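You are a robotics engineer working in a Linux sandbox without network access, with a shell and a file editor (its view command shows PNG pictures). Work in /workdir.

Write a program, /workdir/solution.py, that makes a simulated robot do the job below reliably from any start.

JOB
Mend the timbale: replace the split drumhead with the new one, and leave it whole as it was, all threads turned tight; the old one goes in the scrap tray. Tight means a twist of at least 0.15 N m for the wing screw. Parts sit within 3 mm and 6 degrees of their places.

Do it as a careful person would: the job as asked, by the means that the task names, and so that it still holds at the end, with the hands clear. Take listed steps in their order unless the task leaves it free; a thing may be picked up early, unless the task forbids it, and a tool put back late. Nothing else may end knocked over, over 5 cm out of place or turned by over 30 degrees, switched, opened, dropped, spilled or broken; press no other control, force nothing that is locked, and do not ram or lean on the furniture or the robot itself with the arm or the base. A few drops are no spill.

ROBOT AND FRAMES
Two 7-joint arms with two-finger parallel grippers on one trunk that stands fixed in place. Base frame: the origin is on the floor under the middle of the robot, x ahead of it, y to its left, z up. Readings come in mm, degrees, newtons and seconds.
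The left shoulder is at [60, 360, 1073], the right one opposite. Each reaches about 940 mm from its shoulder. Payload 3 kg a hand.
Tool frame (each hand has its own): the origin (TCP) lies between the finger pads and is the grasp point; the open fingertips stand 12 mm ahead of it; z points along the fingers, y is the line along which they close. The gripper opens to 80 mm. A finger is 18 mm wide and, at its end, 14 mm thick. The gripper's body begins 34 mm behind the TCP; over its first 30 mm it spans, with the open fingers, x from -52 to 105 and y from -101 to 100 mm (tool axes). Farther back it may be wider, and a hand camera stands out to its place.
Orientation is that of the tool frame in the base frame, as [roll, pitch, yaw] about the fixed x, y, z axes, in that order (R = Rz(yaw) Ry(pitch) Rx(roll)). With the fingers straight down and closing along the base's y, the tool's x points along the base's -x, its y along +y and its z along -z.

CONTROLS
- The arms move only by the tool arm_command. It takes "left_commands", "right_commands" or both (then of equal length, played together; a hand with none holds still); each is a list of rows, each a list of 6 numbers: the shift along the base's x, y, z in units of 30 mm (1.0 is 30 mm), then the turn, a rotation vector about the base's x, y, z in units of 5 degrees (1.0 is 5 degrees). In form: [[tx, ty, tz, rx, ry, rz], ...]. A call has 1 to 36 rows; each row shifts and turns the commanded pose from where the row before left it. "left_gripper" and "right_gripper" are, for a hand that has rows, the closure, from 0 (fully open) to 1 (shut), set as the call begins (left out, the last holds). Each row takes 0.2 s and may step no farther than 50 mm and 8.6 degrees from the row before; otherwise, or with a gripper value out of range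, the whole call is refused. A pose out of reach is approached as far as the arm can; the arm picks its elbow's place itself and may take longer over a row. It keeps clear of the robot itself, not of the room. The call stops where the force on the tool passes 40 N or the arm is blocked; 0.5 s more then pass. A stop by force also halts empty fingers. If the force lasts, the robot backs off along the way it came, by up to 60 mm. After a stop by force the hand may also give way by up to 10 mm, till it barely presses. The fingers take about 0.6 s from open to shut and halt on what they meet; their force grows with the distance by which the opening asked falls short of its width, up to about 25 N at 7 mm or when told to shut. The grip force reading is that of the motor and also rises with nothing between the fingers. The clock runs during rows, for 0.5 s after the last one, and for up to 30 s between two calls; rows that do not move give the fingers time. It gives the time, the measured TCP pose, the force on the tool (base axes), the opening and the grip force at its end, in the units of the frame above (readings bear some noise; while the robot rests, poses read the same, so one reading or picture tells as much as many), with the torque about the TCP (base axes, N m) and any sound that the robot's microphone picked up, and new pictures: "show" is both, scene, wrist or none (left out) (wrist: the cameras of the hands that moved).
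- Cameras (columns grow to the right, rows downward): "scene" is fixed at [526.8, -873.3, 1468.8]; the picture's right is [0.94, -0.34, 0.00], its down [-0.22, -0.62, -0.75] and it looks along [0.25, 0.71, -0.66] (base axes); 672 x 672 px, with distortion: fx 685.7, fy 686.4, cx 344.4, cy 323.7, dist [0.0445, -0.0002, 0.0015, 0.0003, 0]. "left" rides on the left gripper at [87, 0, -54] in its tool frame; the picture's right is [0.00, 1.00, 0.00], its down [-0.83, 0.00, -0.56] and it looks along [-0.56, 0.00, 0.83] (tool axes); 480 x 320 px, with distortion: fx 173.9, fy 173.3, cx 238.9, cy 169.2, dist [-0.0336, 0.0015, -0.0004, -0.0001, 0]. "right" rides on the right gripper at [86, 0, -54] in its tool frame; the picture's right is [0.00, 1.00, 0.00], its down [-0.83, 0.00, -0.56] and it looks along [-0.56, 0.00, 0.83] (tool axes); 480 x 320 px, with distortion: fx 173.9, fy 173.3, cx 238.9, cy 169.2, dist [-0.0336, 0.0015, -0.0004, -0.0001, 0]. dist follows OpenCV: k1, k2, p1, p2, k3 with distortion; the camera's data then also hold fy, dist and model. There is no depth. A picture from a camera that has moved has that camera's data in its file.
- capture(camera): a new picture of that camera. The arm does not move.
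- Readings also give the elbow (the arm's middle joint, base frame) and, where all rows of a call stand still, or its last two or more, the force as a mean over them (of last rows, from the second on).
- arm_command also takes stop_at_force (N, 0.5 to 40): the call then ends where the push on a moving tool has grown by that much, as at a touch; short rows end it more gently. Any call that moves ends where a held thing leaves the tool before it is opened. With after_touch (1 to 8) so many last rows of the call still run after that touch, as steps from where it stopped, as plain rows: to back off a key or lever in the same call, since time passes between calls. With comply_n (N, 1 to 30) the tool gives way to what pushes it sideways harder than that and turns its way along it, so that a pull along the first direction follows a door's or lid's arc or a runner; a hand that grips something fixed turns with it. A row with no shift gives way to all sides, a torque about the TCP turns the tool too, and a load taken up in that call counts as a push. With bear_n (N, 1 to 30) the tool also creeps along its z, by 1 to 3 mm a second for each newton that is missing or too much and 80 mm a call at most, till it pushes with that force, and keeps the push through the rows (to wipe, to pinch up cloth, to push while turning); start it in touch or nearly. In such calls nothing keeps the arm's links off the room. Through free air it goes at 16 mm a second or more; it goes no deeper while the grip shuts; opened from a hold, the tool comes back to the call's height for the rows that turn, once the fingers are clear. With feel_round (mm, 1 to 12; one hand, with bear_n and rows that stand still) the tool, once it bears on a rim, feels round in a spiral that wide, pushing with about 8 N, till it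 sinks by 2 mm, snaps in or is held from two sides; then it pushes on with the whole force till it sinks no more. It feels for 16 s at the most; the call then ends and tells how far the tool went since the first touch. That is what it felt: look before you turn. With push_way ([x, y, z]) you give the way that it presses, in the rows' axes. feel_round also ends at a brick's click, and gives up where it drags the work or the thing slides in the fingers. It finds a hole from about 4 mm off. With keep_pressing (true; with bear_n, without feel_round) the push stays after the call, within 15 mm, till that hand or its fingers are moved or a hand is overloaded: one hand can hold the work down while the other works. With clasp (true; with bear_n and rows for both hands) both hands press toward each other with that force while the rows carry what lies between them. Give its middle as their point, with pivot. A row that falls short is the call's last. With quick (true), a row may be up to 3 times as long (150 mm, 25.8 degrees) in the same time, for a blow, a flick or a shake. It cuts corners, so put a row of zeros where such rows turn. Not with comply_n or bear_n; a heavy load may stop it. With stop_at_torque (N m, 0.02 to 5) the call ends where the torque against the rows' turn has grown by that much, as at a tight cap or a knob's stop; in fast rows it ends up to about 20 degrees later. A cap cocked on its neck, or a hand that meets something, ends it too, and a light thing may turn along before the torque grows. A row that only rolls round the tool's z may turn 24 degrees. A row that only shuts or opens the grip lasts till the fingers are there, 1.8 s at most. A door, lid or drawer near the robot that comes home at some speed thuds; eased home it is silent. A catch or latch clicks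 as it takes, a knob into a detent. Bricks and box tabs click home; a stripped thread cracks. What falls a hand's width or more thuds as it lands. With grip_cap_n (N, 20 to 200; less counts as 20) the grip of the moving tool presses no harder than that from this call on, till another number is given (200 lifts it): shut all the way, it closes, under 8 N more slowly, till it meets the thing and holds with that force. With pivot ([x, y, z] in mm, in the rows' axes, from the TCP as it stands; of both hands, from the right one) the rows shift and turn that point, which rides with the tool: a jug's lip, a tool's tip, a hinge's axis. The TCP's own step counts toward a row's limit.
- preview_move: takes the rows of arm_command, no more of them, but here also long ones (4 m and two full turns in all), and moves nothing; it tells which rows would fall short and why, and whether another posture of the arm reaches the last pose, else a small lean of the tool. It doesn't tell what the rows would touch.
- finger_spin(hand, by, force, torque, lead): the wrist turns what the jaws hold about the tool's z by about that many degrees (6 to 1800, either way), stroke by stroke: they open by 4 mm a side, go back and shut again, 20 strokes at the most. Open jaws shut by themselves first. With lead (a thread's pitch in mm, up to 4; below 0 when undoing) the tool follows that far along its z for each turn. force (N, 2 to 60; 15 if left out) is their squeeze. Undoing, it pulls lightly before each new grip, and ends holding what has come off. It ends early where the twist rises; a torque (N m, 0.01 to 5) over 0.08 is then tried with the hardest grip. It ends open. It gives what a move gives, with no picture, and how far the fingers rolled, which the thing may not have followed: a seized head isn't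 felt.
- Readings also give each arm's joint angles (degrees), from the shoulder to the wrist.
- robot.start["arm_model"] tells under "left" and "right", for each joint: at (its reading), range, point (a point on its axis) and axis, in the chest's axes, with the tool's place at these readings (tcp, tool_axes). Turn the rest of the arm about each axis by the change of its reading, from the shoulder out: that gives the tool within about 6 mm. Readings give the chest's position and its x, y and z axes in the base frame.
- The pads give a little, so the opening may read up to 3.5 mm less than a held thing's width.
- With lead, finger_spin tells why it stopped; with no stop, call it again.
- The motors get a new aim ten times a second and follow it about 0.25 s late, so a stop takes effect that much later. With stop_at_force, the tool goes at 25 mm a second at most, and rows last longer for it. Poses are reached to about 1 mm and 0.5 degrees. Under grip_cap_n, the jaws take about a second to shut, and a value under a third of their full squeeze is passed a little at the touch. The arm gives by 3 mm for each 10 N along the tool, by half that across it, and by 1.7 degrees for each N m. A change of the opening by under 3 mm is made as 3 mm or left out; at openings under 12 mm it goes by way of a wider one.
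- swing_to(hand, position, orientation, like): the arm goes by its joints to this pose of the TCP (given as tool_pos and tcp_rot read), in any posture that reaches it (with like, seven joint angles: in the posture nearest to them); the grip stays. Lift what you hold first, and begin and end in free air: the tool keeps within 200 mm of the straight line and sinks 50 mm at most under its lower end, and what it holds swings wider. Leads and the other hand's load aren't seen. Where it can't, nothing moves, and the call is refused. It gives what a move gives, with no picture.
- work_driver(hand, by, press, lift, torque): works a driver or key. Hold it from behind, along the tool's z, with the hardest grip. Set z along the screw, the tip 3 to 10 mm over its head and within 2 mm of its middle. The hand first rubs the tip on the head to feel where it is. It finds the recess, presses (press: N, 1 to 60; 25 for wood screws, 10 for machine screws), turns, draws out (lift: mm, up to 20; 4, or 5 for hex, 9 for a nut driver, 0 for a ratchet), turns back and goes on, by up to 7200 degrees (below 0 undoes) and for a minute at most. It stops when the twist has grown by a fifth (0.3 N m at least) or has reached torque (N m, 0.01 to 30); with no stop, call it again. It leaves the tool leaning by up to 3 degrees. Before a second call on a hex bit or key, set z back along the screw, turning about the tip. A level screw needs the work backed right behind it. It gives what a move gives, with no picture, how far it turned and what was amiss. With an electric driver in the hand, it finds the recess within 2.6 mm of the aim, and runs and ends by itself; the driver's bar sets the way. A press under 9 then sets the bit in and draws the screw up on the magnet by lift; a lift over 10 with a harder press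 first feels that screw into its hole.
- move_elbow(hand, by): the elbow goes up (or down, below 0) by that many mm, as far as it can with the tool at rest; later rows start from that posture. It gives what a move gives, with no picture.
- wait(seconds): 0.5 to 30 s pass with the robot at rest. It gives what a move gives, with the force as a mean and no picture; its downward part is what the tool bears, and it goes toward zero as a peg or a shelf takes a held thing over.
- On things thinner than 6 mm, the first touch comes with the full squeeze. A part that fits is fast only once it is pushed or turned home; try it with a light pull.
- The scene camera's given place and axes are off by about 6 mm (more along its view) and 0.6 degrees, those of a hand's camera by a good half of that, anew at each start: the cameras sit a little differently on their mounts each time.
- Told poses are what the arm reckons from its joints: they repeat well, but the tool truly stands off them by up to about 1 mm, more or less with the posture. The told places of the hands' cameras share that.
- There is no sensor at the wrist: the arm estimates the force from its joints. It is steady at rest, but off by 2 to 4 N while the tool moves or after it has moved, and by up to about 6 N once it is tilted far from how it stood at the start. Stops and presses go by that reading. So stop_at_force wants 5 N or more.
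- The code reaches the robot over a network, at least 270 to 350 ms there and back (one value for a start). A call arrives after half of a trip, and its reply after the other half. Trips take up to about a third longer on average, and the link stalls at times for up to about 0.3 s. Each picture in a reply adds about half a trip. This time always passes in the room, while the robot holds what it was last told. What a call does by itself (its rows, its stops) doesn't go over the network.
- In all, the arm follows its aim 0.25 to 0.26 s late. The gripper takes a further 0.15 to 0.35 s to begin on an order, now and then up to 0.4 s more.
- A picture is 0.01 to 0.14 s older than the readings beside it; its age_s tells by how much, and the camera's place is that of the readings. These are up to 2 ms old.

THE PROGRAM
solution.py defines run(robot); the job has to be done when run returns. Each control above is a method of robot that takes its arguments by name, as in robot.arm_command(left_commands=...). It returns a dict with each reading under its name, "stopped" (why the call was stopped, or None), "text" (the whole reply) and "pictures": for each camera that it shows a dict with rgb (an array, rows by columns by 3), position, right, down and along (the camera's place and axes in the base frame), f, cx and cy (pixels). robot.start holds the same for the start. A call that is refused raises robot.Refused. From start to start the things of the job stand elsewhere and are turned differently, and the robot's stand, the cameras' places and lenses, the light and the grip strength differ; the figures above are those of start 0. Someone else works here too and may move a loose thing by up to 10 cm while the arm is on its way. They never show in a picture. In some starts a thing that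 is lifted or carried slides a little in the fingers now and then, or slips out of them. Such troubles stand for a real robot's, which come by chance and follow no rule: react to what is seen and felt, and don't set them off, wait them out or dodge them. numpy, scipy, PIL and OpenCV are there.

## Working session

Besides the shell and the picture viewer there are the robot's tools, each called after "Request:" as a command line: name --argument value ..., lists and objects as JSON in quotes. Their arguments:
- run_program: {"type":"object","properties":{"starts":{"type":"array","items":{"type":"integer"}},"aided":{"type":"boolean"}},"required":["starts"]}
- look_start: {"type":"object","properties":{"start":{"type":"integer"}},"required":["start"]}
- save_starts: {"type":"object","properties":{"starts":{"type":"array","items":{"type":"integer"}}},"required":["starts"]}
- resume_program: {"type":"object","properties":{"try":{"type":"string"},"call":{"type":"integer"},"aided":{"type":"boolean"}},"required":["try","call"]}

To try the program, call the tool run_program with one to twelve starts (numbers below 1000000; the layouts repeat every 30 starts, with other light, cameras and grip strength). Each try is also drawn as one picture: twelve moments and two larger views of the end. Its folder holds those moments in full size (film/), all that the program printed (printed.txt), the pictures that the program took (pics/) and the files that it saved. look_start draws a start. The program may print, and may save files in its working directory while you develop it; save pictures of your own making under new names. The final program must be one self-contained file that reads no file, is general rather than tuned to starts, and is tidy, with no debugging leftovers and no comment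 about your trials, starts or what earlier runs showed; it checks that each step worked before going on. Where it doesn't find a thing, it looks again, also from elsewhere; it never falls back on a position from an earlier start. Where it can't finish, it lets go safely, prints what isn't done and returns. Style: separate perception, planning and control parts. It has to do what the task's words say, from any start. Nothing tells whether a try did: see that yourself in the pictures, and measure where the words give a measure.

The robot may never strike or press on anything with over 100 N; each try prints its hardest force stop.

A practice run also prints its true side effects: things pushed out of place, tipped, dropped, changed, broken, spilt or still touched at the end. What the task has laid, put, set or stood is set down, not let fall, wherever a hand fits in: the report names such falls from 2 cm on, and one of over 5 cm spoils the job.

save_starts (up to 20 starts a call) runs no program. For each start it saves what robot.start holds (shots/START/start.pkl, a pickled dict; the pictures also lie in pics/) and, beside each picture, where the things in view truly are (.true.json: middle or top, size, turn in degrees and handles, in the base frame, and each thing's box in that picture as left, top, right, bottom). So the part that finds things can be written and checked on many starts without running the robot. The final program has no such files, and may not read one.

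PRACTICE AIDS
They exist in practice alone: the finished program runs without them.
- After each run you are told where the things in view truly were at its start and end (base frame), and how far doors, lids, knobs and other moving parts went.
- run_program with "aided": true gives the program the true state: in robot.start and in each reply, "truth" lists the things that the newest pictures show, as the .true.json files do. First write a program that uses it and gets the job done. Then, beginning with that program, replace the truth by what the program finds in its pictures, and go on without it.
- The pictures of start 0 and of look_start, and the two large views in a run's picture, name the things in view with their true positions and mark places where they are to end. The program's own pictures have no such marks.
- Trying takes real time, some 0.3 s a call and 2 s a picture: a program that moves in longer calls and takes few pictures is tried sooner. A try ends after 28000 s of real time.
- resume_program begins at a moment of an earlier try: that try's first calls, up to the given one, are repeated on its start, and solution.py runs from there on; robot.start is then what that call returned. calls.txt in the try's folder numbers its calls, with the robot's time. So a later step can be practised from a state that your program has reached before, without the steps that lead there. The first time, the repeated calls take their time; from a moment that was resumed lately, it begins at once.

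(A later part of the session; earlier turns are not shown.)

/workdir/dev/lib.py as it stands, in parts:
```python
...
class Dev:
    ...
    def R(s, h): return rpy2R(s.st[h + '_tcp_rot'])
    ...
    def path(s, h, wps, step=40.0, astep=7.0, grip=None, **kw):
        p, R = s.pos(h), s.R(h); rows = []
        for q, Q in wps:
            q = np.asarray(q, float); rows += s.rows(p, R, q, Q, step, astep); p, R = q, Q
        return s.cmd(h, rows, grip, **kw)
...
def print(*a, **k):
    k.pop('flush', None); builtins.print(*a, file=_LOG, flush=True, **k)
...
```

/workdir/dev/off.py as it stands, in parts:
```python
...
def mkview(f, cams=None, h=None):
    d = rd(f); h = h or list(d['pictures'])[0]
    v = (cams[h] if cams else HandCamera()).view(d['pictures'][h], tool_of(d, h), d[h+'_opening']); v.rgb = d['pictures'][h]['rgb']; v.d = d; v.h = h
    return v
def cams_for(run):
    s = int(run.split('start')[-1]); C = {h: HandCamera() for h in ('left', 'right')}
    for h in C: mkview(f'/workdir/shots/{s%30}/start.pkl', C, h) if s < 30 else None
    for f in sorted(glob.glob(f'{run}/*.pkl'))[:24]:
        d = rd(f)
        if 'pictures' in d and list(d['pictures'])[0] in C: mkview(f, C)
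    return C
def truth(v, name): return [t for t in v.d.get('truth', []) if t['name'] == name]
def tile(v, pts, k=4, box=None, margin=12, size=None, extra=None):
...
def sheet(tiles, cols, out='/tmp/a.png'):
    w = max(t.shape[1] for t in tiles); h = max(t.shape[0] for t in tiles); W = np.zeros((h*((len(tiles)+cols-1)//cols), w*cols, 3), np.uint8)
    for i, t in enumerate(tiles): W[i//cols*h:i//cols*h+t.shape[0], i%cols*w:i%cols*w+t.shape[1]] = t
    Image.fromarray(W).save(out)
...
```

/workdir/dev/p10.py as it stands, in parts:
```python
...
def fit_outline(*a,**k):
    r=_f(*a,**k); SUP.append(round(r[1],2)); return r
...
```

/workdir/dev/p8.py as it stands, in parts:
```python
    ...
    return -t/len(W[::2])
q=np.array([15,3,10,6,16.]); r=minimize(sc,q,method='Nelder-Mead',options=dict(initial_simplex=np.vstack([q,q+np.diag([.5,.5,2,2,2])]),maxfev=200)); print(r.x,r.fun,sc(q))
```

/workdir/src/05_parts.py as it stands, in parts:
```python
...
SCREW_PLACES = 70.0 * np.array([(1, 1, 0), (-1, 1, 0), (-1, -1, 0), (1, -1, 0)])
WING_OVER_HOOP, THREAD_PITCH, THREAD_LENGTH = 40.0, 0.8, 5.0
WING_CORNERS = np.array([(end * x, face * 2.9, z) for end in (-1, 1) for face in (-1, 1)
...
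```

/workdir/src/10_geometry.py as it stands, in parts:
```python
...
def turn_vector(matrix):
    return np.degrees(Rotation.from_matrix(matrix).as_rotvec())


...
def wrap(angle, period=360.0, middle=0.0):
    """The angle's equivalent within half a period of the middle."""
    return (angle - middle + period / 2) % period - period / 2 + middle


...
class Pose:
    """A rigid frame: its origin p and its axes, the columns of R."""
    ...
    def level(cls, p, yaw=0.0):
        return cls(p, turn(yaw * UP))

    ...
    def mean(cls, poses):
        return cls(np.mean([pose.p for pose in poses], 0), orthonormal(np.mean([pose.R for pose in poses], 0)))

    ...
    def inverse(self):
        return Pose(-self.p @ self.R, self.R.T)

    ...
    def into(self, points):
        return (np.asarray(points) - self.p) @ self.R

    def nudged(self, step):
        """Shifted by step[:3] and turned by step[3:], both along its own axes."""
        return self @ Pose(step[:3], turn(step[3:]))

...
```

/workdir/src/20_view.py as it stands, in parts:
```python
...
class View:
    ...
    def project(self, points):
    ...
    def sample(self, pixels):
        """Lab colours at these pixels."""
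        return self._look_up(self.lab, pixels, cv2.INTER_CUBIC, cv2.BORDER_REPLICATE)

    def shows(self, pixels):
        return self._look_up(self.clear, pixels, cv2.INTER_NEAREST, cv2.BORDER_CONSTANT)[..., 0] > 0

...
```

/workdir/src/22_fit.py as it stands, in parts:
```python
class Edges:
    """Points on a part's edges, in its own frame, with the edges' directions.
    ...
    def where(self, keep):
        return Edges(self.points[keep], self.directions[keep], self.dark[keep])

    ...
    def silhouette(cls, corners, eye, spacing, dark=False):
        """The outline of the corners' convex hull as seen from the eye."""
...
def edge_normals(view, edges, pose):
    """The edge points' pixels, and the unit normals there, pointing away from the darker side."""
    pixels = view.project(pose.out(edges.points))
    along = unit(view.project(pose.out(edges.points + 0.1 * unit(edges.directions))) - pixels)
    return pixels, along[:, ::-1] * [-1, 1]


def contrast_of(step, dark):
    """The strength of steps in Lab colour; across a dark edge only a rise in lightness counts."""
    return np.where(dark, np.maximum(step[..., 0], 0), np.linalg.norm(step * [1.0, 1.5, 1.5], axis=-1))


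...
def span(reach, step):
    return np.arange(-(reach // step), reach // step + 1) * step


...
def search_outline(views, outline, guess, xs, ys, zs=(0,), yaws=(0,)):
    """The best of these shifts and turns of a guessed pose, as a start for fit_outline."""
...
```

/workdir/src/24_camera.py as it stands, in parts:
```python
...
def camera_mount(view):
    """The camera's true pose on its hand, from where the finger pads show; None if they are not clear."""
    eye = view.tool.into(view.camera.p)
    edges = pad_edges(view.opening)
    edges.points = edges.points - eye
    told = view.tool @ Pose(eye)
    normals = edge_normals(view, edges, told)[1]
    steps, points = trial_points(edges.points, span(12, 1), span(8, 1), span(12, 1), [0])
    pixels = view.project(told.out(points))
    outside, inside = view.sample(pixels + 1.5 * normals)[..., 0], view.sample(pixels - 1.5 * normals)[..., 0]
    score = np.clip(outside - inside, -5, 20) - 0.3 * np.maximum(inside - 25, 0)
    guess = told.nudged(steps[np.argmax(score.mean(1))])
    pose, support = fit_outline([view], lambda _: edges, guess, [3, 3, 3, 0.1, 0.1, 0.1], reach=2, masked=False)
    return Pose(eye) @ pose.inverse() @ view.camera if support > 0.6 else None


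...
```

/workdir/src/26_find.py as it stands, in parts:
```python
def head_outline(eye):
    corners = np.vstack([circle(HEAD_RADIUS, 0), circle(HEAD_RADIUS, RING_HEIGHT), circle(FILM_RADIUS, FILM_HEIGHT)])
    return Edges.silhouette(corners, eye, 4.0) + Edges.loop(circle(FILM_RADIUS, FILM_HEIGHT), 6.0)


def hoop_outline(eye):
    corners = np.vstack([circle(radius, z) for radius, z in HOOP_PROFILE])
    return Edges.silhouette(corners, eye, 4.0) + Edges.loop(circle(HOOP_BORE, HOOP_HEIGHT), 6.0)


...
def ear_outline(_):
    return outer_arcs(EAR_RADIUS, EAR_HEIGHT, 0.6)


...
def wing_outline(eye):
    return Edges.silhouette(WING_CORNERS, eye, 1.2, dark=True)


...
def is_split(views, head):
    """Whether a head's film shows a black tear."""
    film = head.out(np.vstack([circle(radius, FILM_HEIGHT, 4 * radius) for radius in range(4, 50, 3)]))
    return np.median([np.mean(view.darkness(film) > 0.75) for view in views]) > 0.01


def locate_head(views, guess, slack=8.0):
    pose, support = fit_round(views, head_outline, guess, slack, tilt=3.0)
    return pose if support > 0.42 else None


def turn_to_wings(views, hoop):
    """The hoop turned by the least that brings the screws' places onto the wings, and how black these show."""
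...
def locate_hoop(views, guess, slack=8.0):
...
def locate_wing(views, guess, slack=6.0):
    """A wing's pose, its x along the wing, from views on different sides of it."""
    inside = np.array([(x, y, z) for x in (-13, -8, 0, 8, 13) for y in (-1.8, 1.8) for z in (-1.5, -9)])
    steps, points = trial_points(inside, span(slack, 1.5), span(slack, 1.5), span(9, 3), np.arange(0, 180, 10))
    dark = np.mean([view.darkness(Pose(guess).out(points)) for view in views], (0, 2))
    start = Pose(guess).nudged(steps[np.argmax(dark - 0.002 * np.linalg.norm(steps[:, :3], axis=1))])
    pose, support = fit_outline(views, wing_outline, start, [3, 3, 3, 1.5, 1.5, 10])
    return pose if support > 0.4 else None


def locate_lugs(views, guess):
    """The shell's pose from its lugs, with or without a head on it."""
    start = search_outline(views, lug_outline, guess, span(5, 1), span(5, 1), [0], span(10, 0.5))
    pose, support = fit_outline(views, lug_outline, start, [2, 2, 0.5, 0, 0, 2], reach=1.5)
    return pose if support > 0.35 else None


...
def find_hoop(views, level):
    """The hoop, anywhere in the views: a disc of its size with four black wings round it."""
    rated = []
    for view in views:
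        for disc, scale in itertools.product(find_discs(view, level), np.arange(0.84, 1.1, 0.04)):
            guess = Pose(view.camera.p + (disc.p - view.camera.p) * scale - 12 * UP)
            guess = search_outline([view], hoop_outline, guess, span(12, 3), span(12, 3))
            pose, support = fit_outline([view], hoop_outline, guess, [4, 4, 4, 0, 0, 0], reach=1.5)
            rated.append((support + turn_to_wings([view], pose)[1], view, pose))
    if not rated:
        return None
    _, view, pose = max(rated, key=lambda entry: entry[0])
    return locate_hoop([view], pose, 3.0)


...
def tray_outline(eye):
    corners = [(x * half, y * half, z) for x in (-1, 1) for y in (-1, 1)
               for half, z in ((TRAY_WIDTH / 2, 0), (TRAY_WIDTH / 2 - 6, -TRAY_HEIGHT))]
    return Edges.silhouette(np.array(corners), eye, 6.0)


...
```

```bash
cd /workdir; python3 - <<'EOF'
s=open('src/26_find.py').read()
s=s.replace("TRAY_WIDTH / 2 - 6","TRAY_WIDTH / 2 - 2")
s=s.replace('''            pose, support = fit_outline([view], hoop_outline, guess, [4, 4, 4, 0, 0, 0], reach=1.5)
            rated.append((support + turn_to_wings([view], pose)[1], view, pose))
    if not rated:
        return None
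    _, view, pose = max(rated, key=lambda entry: entry[0])
    return locate_hoop([view], pose, 3.0)
''','''            pose, support = fit_outline(views, hoop_outline, guess, [4, 4, 4, 0, 0, 0], reach=1.5)
            rated.append((support + turn_to_wings(views, pose)[1], pose))
    return locate_hoop(views, max(rated, key=lambda entry: entry[0])[1], 3.0) if rated else None
''')
open('src/26_find.py','w').write(s)
EOF
cat > dev/p12.py <<'EOF'
exec(open('dev/off.py').read())
T=[]
for s,h in ((2,'left'),(7,'left'),(11,'right')):
    r=f'runs/009_start{s}'; C=cams_for(r); V=[mkview(f'{r}/drum_{h}{k}.pkl',C) for k in range(3)]; y0=truth(V[0],'drum hoop')[0]['centre'][1]
    H=locate_hoop(V,Pose([710,y0,832]))
    for v,k in ((V[0],1),(V[1],1),(V[2],1),(V[1],0),(V[2],2),(V[1],2)):
        w=H@Pose.level(SCREW_PLACES[k]+40*UP,90); w=Pose.level(w.p,w.yaw); f=locate_wing(V,w.p)
        T.append(tile(v,w.out(wing_outline(w.into(v.camera.p)).points),4,size=56,margin=0,extra=f.out(wing_outline(f.into(v.camera.p)).points)))
sheet(T,6)
EOF
python3 dev/p12.py
```

```text
(no output)
```

View /tmp/a.png

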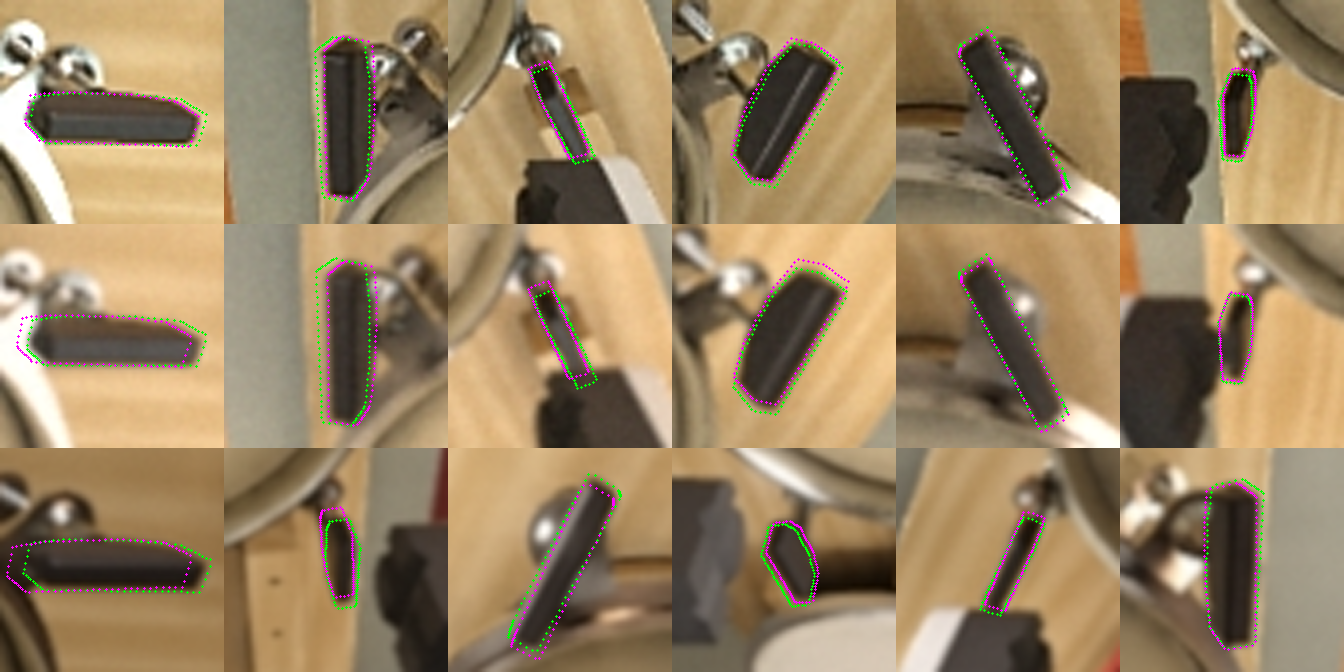

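```bash
cd /workdir; cat > dev/p13.py <<'EOF'
exec(open('dev/off.py').read())
from scipy.optimize import minimize
W=[]
for s in (1,2,4,5,6,7,8,10,12,13):
  for h in ('left','right'):
    r=f'runs/009_start{s}'; C=cams_for(r); V=[mkview(f'{r}/drum_{h}{k}.pkl',C) for k in range(3)]; y0=truth(V[0],'drum hoop')[0]['centre'][1]
    H=locate_hoop(V,Pose([710,y0,832])); H=Pose.level(H.p,H.yaw)
    for v in V:
        for k in range(4):
            w=H@Pose.level(SCREW_PLACES[k]+40*UP,90)
            if np.linalg.norm(w.p-v.camera.p)<200 and v.shows(v.project(w.out(WING_CORNERS))).all(): W.append((v,w))
W=W[::2]; print(len(W))
def corners(q):
    a,t,c,z0,h1,w2,H=q
    P=[(a-c,t-c,z0),(a-c,t,z0-c),(a,t-c,z0-c),(a,t-c,-h1),(a-c,t,-h1),(w2,t-c/2,-H)]
    return np.array([(e*x,f*y,z) for e in (-1,1) for f in (-1,1) for x,y,z in P])
def sc(q):
    t=0
    for v,p in W:
        E=Edges.silhouette(corners(q),p.into(v.camera.p),1.,True); uv,n=edge_normals(v,E,p)
        g=np.maximum(v.sample(uv+.6*n)[:,0]-v.sample(uv-.6*n)[:,0],0); t+=np.sqrt(g+1).mean()
    return -t/len(W)
q=np.array([14.8,2.9,1,0,10,6,14.])
for _ in range(2):
    r=minimize(sc,q,method='Nelder-Mead',options=dict(initial_simplex=np.vstack([q,q+np.diag([.5,.3,.5,.5,1.5,2,2])]),maxfev=250)); q=r.x; print(r.x,r.fun)
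EOF
time python3 dev/p13.py
```

```text
60
[14.65  2.94  1.15 -0.43 10.86  4.56 17.19] -3.9494919776916504
[14.67  2.94  1.21 -0.41 10.93  4.41 17.2 ] -3.9505181312561035
real	0m52.528s
user	0m50.768s
sys	0m5.797s
```

```bash
cd /workdir; python3 - <<'EOF'
s=open('src/05_parts.py').read()
s=s.replace("WING_OVER_HOOP, THREAD_PITCH, THREAD_LENGTH = 40.0,","WING_OVER_HOOP, THREAD_PITCH, THREAD_LENGTH = 39.6,")
a=s.index('WING_CORNERS'); b=s.index('TRAY_WIDTH')
s=s[:a]+'''WING_CORNERS = np.array([(end * x, face * y, z) for end in (-1, 1) for face in (-1, 1) for x, y, z in (
    (13.5, 1.75, 0.0), (13.5, 2.95, -1.2), (14.7, 1.75, -1.2), (14.7, 1.75, -10.5), (13.5, 2.95, -10.5),
    (4.5, 2.35, -16.5))])
'''+s[b:]
open('src/05_parts.py','w').write(s)
s=open('src/22_fit.py').read()
s=s.replace('''np.where(dark, np.maximum(step[..., 0], 0), np.linalg''','''np.where(dark, 0.4 * np.maximum(step[..., 0], 0), np.linalg''')
open('src/22_fit.py','w').write(s)
s=open('src/24_camera.py').read()
s=s.replace("support > 0.6","support > 0.4")
open('src/24_camera.py','w').write(s)
EOF
cat > dev/p10.py <<'EOF'
exec(open('dev/off.py').read())
SUP=[]; _f=fit_outline
def fit_outline(*a,**k):
    r=_f(*a,**k); SUP.append(round(r[1],2)); return r
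E=[];F=[];S=[];PS=[]
for s in (1,2,4,5,6,7,8,9,10,11,12,13):
    r=f'runs/009_start{s}'; SUP.clear(); C=cams_for(r); PS+=SUP; L={h:mkview(f'{r}/look_{h}.pkl',C) for h in C}; y0=truth(L['left'],'drum hoop')[0]['centre'][1]
    H=find_hoop(list(L.values()),820); F.append(np.r_[H.p-[710,y0,832],H.yaw,SUP[-1]])
    for h in C:
        V=[mkview(f'{r}/drum_{h}{k}.pkl',C) for k in range(3)]
        H=locate_hoop(V,Pose([714,y0-5,835])); H=Pose.level(H.p,H.yaw)
        for p in SCREW_PLACES:
            t=H.out(p+39.6*UP); w=locate_wing(V,t+[3,-2,3]); S.append(SUP[-1])
            if w: E.append(np.r_[w.p-t,wrap(w.yaw-90,180),w.tilt])
print(np.array(F)); E=np.array(E); print(len(E),E.mean(0),E.std(0),np.abs(E).max(0),np.sort(S)[:8],np.sort(PS)[:8])
EOF
python3 dev/p10.py
```

```text
[[ -2.09  -0.6    1.11  -0.34   0.66]
 [  0.74   0.46  -0.18  -0.31   0.67]
 [ -1.9   -0.57  -1.44   0.12   0.61]
 [  1.27   0.8   -0.98  -0.38   0.71]
 [ -0.34  -0.81  -0.38  -0.23   0.58]
 [ -0.67  -3.04  -1.05   0.59   0.56]
 [ -1.66  -4.5   -2.03  -0.41   0.65]
 [ -0.55  -0.25  -1.34   0.07   0.54]
 [  0.18  -1.88   2.76   0.47   0.58]
 [  4.     6.1  -14.74   0.8    0.44]
 [ -2.08   3.57   2.39  -0.42   0.53]
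 [ -1.96   0.14   0.97  -0.27   0.57]]
86 [ 0.27 -0.02 -0.39  0.    0.47] [0.49 0.35 0.52 0.72 0.31] [2.14 1.04 2.2  2.87 1.32] [0.32 0.33 0.34 0.35 0.35 0.39 0.39 0.39] [0.5  0.51 0.52 0.52 0.53 0.54 0.54 0.55]
```

```bash
cd /workdir; sed -i 's/    return pose if support > 0.4 else None\n\n\ndef locate_lugs/X/' src/26_find.py; python3 - <<'EOF'
s=open('src/26_find.py').read()
s=s.replace('''[3, 3, 3, 1.5, 1.5, 10])
    return pose if support > 0.4 else None''','''[3, 3, 3, 1.5, 1.5, 10])
    return pose if support > 0.22 else None''')
open('src/26_find.py','w').write(s)
s=open('src/24_camera.py').read()
s=s.replace("support > 0.4","support > 0.35")
open('src/24_camera.py','w').write(s)
EOF
cat > dev/p14.py <<'EOF'
exec(open('dev/off.py').read())
SUP=[]; _f=fit_outline
def fit_outline(*a,**k):
    r=_f(*a,**k); SUP.append(round(r[1],2)); return r
E=[];rng=np.random.default_rng(0)
for r in sorted(glob.glob('runs/010_start*')):
    C=cams_for(r)
    for f in sorted(glob.glob(r+'/pre*.pkl')):
        v=mkview(f,C); t=truth(v,'new drumhead')[0]
        if t['tilt']>1: continue
        c=np.array(t['centre'])-5.3*UP; p=locate_head([v],Pose(c+rng.uniform(-6,6,3)*[1,1,.4]))
        if p is None: print('none',f,SUP[-1]); continue
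        E.append(np.r_[p.p-c,p.tilt,SUP[-1],p.out([0,84,0])[2]-c[2]]); 
        if np.abs(E[-1][:4]).max()>2: print(f,E[-1])
E=np.array(E); print(len(E),E.mean(0),E.std(0),E.min(0))
C=cams_for('runs/011_start0'); T=[]
def show(f,name,fn,dz,**k):
    v=mkview(f'runs/{f}.pkl',C); t=truth(v,name); t=t[0] if t else dict(centre=[711,-129,794],yaw=-91,tilt=0); c=np.array(t['centre'])+dz*UP; SUP.clear(); p=fn([v],Pose(c+[2,-2,0]),**k)
    print(f,fn.__name__,None if p is None else (np.round(p.p-c,1),round(p.tilt,1),t['tilt'],round(wrap(p.yaw-t['yaw'],90),1)),np.array(SUP), is_split([v],p) if p and 'head' in name else '')
for f in ('011_start0/parked','014_start0/p','012_start0/hoopon','015_start0/hoopon','011_start0/a','011_start0/over','012_start0/hup','012_start0/habove','015_start0/hup','015_start0/hdown'): show(f,'drum hoop',locate_hoop,-11)
for f in ('011_start0/bare','011_start0/opre','011_start0/shell','011_start0/odone'): show(f,'split drumhead',locate_head,-5.3)
for f in ('011_start0/seated','012_start0/seated','012_start0/ndone','011_start0/npre'): show(f,'new drumhead',locate_head,-5.3)
for f in ('011_start0/bare','011_start0/shell','012_start0/seated','012_start0/parked','012_start0/ndone'): show(f,'timbale shell',locate_lugs,45)
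show('011_start0/shell','timbale shell',locate_bare_shell,45)
EOF
python3 dev/p14.py | sed 's/np.float64//g; s/array//g'
```

```text
30 [-0.72  0.28  0.38  0.3   0.72  0.04] [0.51 0.68 0.5  0.19 0.04 0.44] [-1.85 -1.15 -0.63  0.06  0.62 -0.82]
011_start0/parked locate_hoop (([ 0.4,  1.7, -3.7]), 2.3, 0, -0.3) [0.63 0.57] 
014_start0/p locate_hoop (([ 0.3,  0.8, -0.5]), 0.3, 0, 0.3) [0.64 0.62] 
012_start0/hoopon locate_hoop (([ 0.4,  0.7, -0.7]), 0.6, 0, -0.3) [0.63 0.65] 
015_start0/hoopon locate_hoop (([ 0.2,  1.2, -0.4]), 0.6, 0, 0.5) [0.73 0.72] 
011_start0/a locate_hoop None [0.54] 
011_start0/over locate_hoop None [0.55] 
012_start0/hup locate_hoop None [0.71] 
012_start0/habove locate_hoop None [0.62] 
015_start0/hup locate_hoop (([ 0.9, -0.5, -3.6]), 0.8, 2, 0.1) [0.52 0.44] 
015_start0/hdown locate_hoop None [0.51] 
011_start0/bare locate_head (([-1.1,  0.5, -0.1]), 0.7, 0, 1.0) [0.72] True
011_start0/opre locate_head (([-0.8, -0.3,  0.3]), 0.1, 0, 1.0) [0.66] False
011_start0/shell locate_head (([-1.1,  5.3,  0.3]), 0.4, 0, 44.0) [0.72] True
011_start0/odone locate_head (([0.8, 1.2, 2.2]), 1.6, 0, 44.0) [0.78] True
011_start0/seated locate_head (([-1.1,  1.1,  0. ]), 3.1, 3, 5.0) [0.76] False
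012_start0/seated locate_head (([-1.4,  0.7,  0.2]), 0.5, 0, 25.0) [0.74] False
012_start0/ndone locate_head (([-0.1,  1.4,  0.5]), 0.2, 0, 25.0) [0.74] False
011_start0/npre locate_head (([ 0. , -0.1, -0.6]), 0.0, 0, 0.0) [0.73] False
011_start0/bare locate_lugs (([-0.2,  0.6,  0. ]), 0.0, 0, 0.5) [0.71] 
011_start0/shell locate_lugs (([-0. ,  1.2,  0.2]), 0.0, 0, 0.8) [0.79] 
012_start0/seated locate_lugs (([-1.2,  0.1, -0.2]), 0.0, 0, -0.3) [0.68] 
012_start0/parked locate_lugs (([-0.3,  0.1,  0.1]), 0.0, 0, 0.4) [0.73] 
012_start0/ndone locate_lugs (([ 0.8, -0.1,  0.1]), 0.0, 0, 1.3) [0.63] 
011_start0/shell locate_bare_shell (([ 2.4,  4.6, -7.7]), 0.0, 0, 1.7) [0.79 0.62] 
```

```bash
cd /workdir; wc -l src/*; cat > dev/p15.py <<'EOF'
exec(open('dev/off.py').read())
C=cams_for('runs/011_start0'); T=[]
for f in ('011_start0/a','011_start0/over','012_start0/hup','012_start0/habove','015_start0/hup','015_start0/hdown'):
    v=mkview(f'runs/{f}.pkl',C); t=truth(v,'drum hoop')[0]; c=np.array(t['centre'])-11*UP
    g=Pose.level(c+[1.5,-1,1.5],t['yaw']+90)
    out=lambda eye: hoop_outline(eye)+ear_outline(eye)
    s=search_outline([v],hoop_outline,g,span(4,1),span(2,1),span(4,1))
    p,sup=fit_outline([v],out,s,[3,2,3,3,3,2])
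    print(f,np.round(p.p-c,1),round(p.tilt,1),t['tilt'],round(p.yaw,1),t['yaw']+90,round(sup,2),'intool',v.tool.into(p.p),turn_vector((v.tool.inverse()@p).R@np.diag([-1,1,-1])),v.opening)
    T.append(tile(v,p.out(out(p.into(v.camera.p)).points),1.4,(0,0,320,320)))
sheet(T,3)
EOF
python3 dev/p15.py
```

```text
   13 src/00_head.py
   26 src/05_parts.py
   89 src/10_geometry.py
   60 src/20_view.py
  138 src/22_fit.py
   47 src/24_camera.py
  181 src/26_find.py
  554 total
011_start0/a [-0.7 -0.4  0.7] 2.7 6 1.1 1.0 0.39 intool [ -1.1  -81.59  23.57] [-2.26 -1.26 -1.  ] 3.2
011_start0/over [0.5 0.3 1.3] 3.5 5 1.1 1.0 0.42 intool [ -1.74 -81.44  23.99] [-2.51 -2.53 -1.15] 3.2
012_start0/hup [-0.6 -1.8 -2.2] 0.9 1 1.0 1.0 0.48 intool [  0.32 -83.13  26.73] [ 0.2   1.11 -1.  ] 3.2
012_start0/habove [ 0.1  0.6 -1.9] 0.5 1 -1.2 -1.0 0.52 intool [ -0.22 -80.91  26.52] [-1.52  0.49 -0.36] 3.2
015_start0/hup [ 0.6  0.  -1.6] 1.2 2 0.8 1.0 0.49 intool [ -0.71 -81.37  25.85] [-0.89  0.87 -8.79] 2.0
015_start0/hdown [-0.7 -0.4 -3.3] 2.1 1 -0.9 -1.0 0.46 intool [ -0.94 -82.11  26.06] [ 1.31  1.89 -9.02] 2.0
```

View /tmp/a.png

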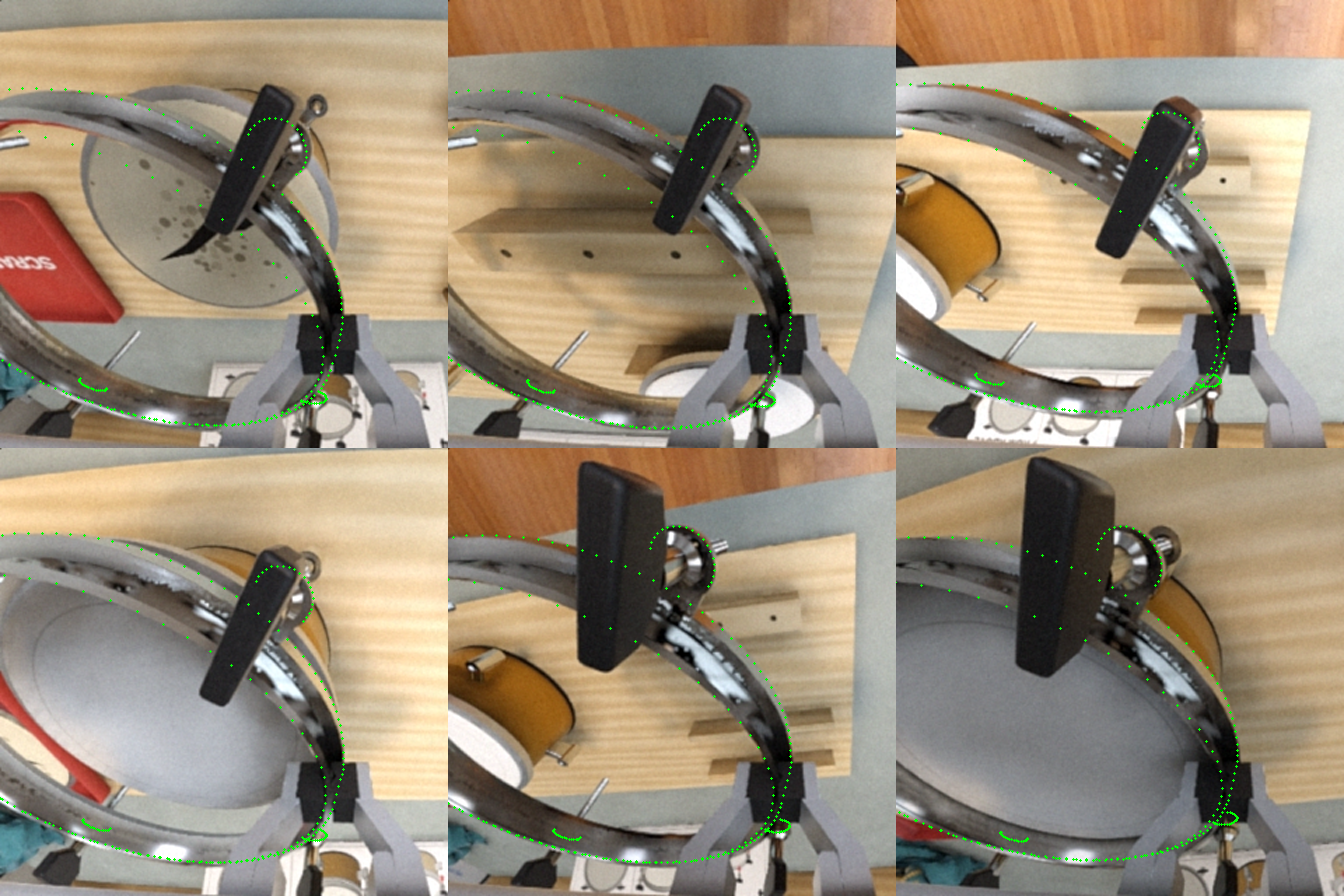

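```bash
cd /workdir; sed -n 1,60p dev/e7.py | cut -c1-200; cat > dev/p16.py <<'EOF'
exec(open('dev/off.py').read())
T=[]
for r in sorted(glob.glob('runs/010_start*')):
    C=cams_for(r)
    for k in range(3):
        if not os.path.exists(f'{r}/lift{k}.pkl'): continue
        u=mkview(f'{r}/up{k}.pkl',C); t=truth(u,'new drumhead')
        if not t: continue
        t=t[0]; s=f'{r[5:]} {k} up: true {u.tool.into(t["centre"]).round(0)} '
        v=mkview(f'{r}/lift{k}.pkl',C); t=truth(v,'new drumhead')
        if not t or not 5<v.opening<8: print(s,'o',v.opening); continue
        t=t[0]; up=np.sign(v.tool.R[2,1])
        grip=v.tool@Pose([0,0,7],np.c_[[0,0,1],[up,0,0],[0,up,0]]); off=np.array([84,0,-3.5])
        def out(eye):
            E=head_outline(eye-off); E.points=E.points+off; return E
        best=max((fit_outline([v],out,grip.nudged(np.array([0,0,0,0,a,b])),[1.5,.5,.5,2,2,3],2) for a in (-3,0,3) for b in (-3,0,3)),key=lambda r:r[1])
        p=best[0]@Pose(off); c=p.out([0,0,5.4])
        print(s,'held true',v.tool.into(t['centre']).round(1),'fit',v.tool.into(c).round(1),'tilt',t['tilt'],round(p.tilt,1),'sup',round(best[1],2),'o',v.opening)
EOF
python3 dev/p16.py
```

```text
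def arc(A0, u, ang, L=160):
    return A0 + [0, 0, L*math.sin(math.radians(ang))] + u*L*(1-math.cos(math.radians(ang)))
def run(robot):
    d = Dev(robot); h = 'left'
    y0 = d.thing('drum hoop')[0]['centre'][1]
    d.move('right', HOME['right'], down(0))
    swing_down(d, 'left', [600, 300, 1080]); d.snap('left', 'look')
    hd = -80; u = U(hd); t0 = 26; t1 = 18
    N = np.array(d.thing('new drumhead')[0]['centre'])
    A = np.array([N[0], N[1], 779.0]) - 84*u
    p, R = rimpose(A, hd, t0, 5, 80, 3, -1)
    swing(d, 'left', p - 30*u + [0, 0, 110], R, [-13, 64, 2, 67, 68, 72, -38])
    for cyc, a in enumerate((5.5, 14, 5.5, 14)):
        d.move('left', p - 30*u + [0, 0, 10], R, grip=0.0)
        held(d, h, 'new drumhead', f'pre{cyc}')
        N = np.array(d.thing('new drumhead')[0]['centre'])
        if abs(N[2] - 784) > 2: print('DROPPED'); break
        A = np.array([N[0], N[1], 779.0]) - 84*u
        p, R = rimpose(A - [0, 0, 3], hd, t0, a, 80, 0, -1)
        d.move(h, p - 25*u, R)
        d.move(h, p, R, step=6, stop_at_force=8); short(d, h, 'in')
        up = [rimpose(A, hd, t0, a, 80, 0, -1), rimpose(arc(A, u, 5.5), hd, t1, a, 80, 0, -1)]
        d.path(h, up, step=4, astep=2); held(d, h, 'new drumhead', f'up{cyc}')
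        d.grip(h, 0); held(d, h, 'new drumhead', f'shut{cyc}')
        p1, R1 = up[-1]
        d.move(h, p1 + [0, 0, 70], side(hd, 15, -1), step=10, astep=3); held(d, h, 'new drumhead', f'lift{cyc}')
        for k in range(2):
            d.move(h, [710, y0+100, 990], side(-85, 15, -1), step=25, astep=4); held(d, h, 'new drumhead', f'far{cyc}{k}')
            d.upd(robot.wait(seconds=8))
            d.move(h, p1 + [0, 0, 90], side(hd, 15, -1), step=25, astep=4); held(d, h, 'new drumhead', f'back{cyc}{k}')
            if d.st['left_opening'] < 3: break
        if d.st['left_opening'] < 3:
            print('LOST'); d.snap('scene', 'lost'); tr(d, 'new drumhead'); break
        d.move(h, p1 + [0, 0, 20], R1, step=20); d.move(h, p1 + [0, 0, 2], R1, step=4, stop_at_force=10)
        d.grip(h, 80); held(d, h, 'new drumhead', f'open{cyc}')
        d.path(h, [up[0], (p, R), (p - 25*u, R)], step=4, astep=2)
    d.move('left', p - 30*u + [0, 0, 110], R)
010_start1 0 up: true [ 0. 17. 89.]  held true [ 0.1 -2.9 93.6] fit [ 1.1 -5.7 92.6] tilt 14 13.0 sup 0.69 o 6.2
010_start1 1 up: true [ 0. 16. 81.]  o 10.1
010_start1 2 up: true [ 0. 15. 89.]  held true [ 0.9 -3.2 93.7] fit [ 2.2 -5.4 92.7] tilt 14 12.9 sup 0.64 o 6.2
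010_start13 0 up: true [ 0. 16. 92.]  o 0.0
010_start14 0 up: true [-0. 16. 90.]  o 0.0
010_start15 0 up: true [ 1. 16. 89.]  held true [ 0.9 -2.9 92.4] fit [ 0.9 -3.5 91.6] tilt 14 14.1 sup 0.74 o 6.1
010_start15 1 up: true [ 0. 16. 81.]  o 10.2
010_start15 2 up: true [ 0. 16. 89.]  held true [ 0.8 -3.1 92.4] fit [ 0.6 -2.6 91.4] tilt 15 14.6 sup 0.74 o 6.1
010_start16 0 up: true [ 1. 17. 88.]  held true [ 0.5 -2.3 92.1] fit [ 1.3 -4.7 91.5] tilt 15 13.4 sup 0.63 o 6.1
010_start16 1 up: true [-1. 16. 82.]  o 10.1
010_start16 2 up: true [-0. 17. 91.]  o 0.0
010_start17 0 up: true [-1. 16. 90.]  o 0.0
010_start18 0 up: true [-0. 16. 90.]  held true [ 0.6 -3.  94.1] fit [-0.5 -5.1 90.8] tilt 14 12.8 sup 0.63 o 6.1
010_start18 1 up: true [ 0. 16. 81.]  o 9.9
010_start18 2 up: true [-1. 16. 92.]  o 0.0
010_start2 0 up: true [-0. 16. 91.]  held true [ 2.2 -2.3 94.4] fit [-3.3 -6.8 90.6] tilt 14 12.1 sup 0.69 o 6.0
010_start2 1 up: true [-0. 16. 84.]  held true [ 0.5 15.  88.3] fit [ 1.6 -5.8 91.3] tilt 27 12.6 sup 0.46 o 7.7
010_start5 0 up: true [-0. 16. 91.]  held true [ 0.2 -3.4 94.6] fit [-1.  -2.8 91.5] tilt 13 14.0 sup 0.65 o 6.0
010_start5 1 up: true [-0. 16. 81.]  o 9.9
010_start5 2 up: true [ 1. 16. 91.]  held true [ 0.9 -3.3 95.9] fit [-0.1 -2.9 91.6] tilt 13 14.2 sup 0.65 o 6.0
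010_start6 0 up: true [ 0. 15. 90.]  held true [-0.2 -3.3 93.4] fit [-1.2 -4.8 91.1] tilt 14 13.0 sup 0.68 o 6.2
010_start6 1 up: true [-0. 16. 82.]  o 9.8
010_start6 2 up: true [ 3. 21. 97.]  o 0.0
010_start8 0 up: true [-0. 16. 88.]  held true [ 0.3 -3.  92.2] fit [ 0.8 -3.2 91.7] tilt 14 13.9 sup 0.64 o 6.2
010_start8 1 up: true [ 0. 17. 80.]  o 10.4
010_start8 2 up: true [ 1. 16. 89.]  held true [ 1.7 -1.9 93.5] fit [ 0.9 -3.1 91.1] tilt 15 14.3 sup 0.64 o 6.2
010_start9 0 up: true [ 1. 16. 89.]  held true [ 0.9 -2.9 92.8] fit [ 2.  -2.  90.6] tilt 14 14.9 sup 0.52 o 6.2
010_start9 1 up: true [-0. 15. 82.]  o 8.1
```

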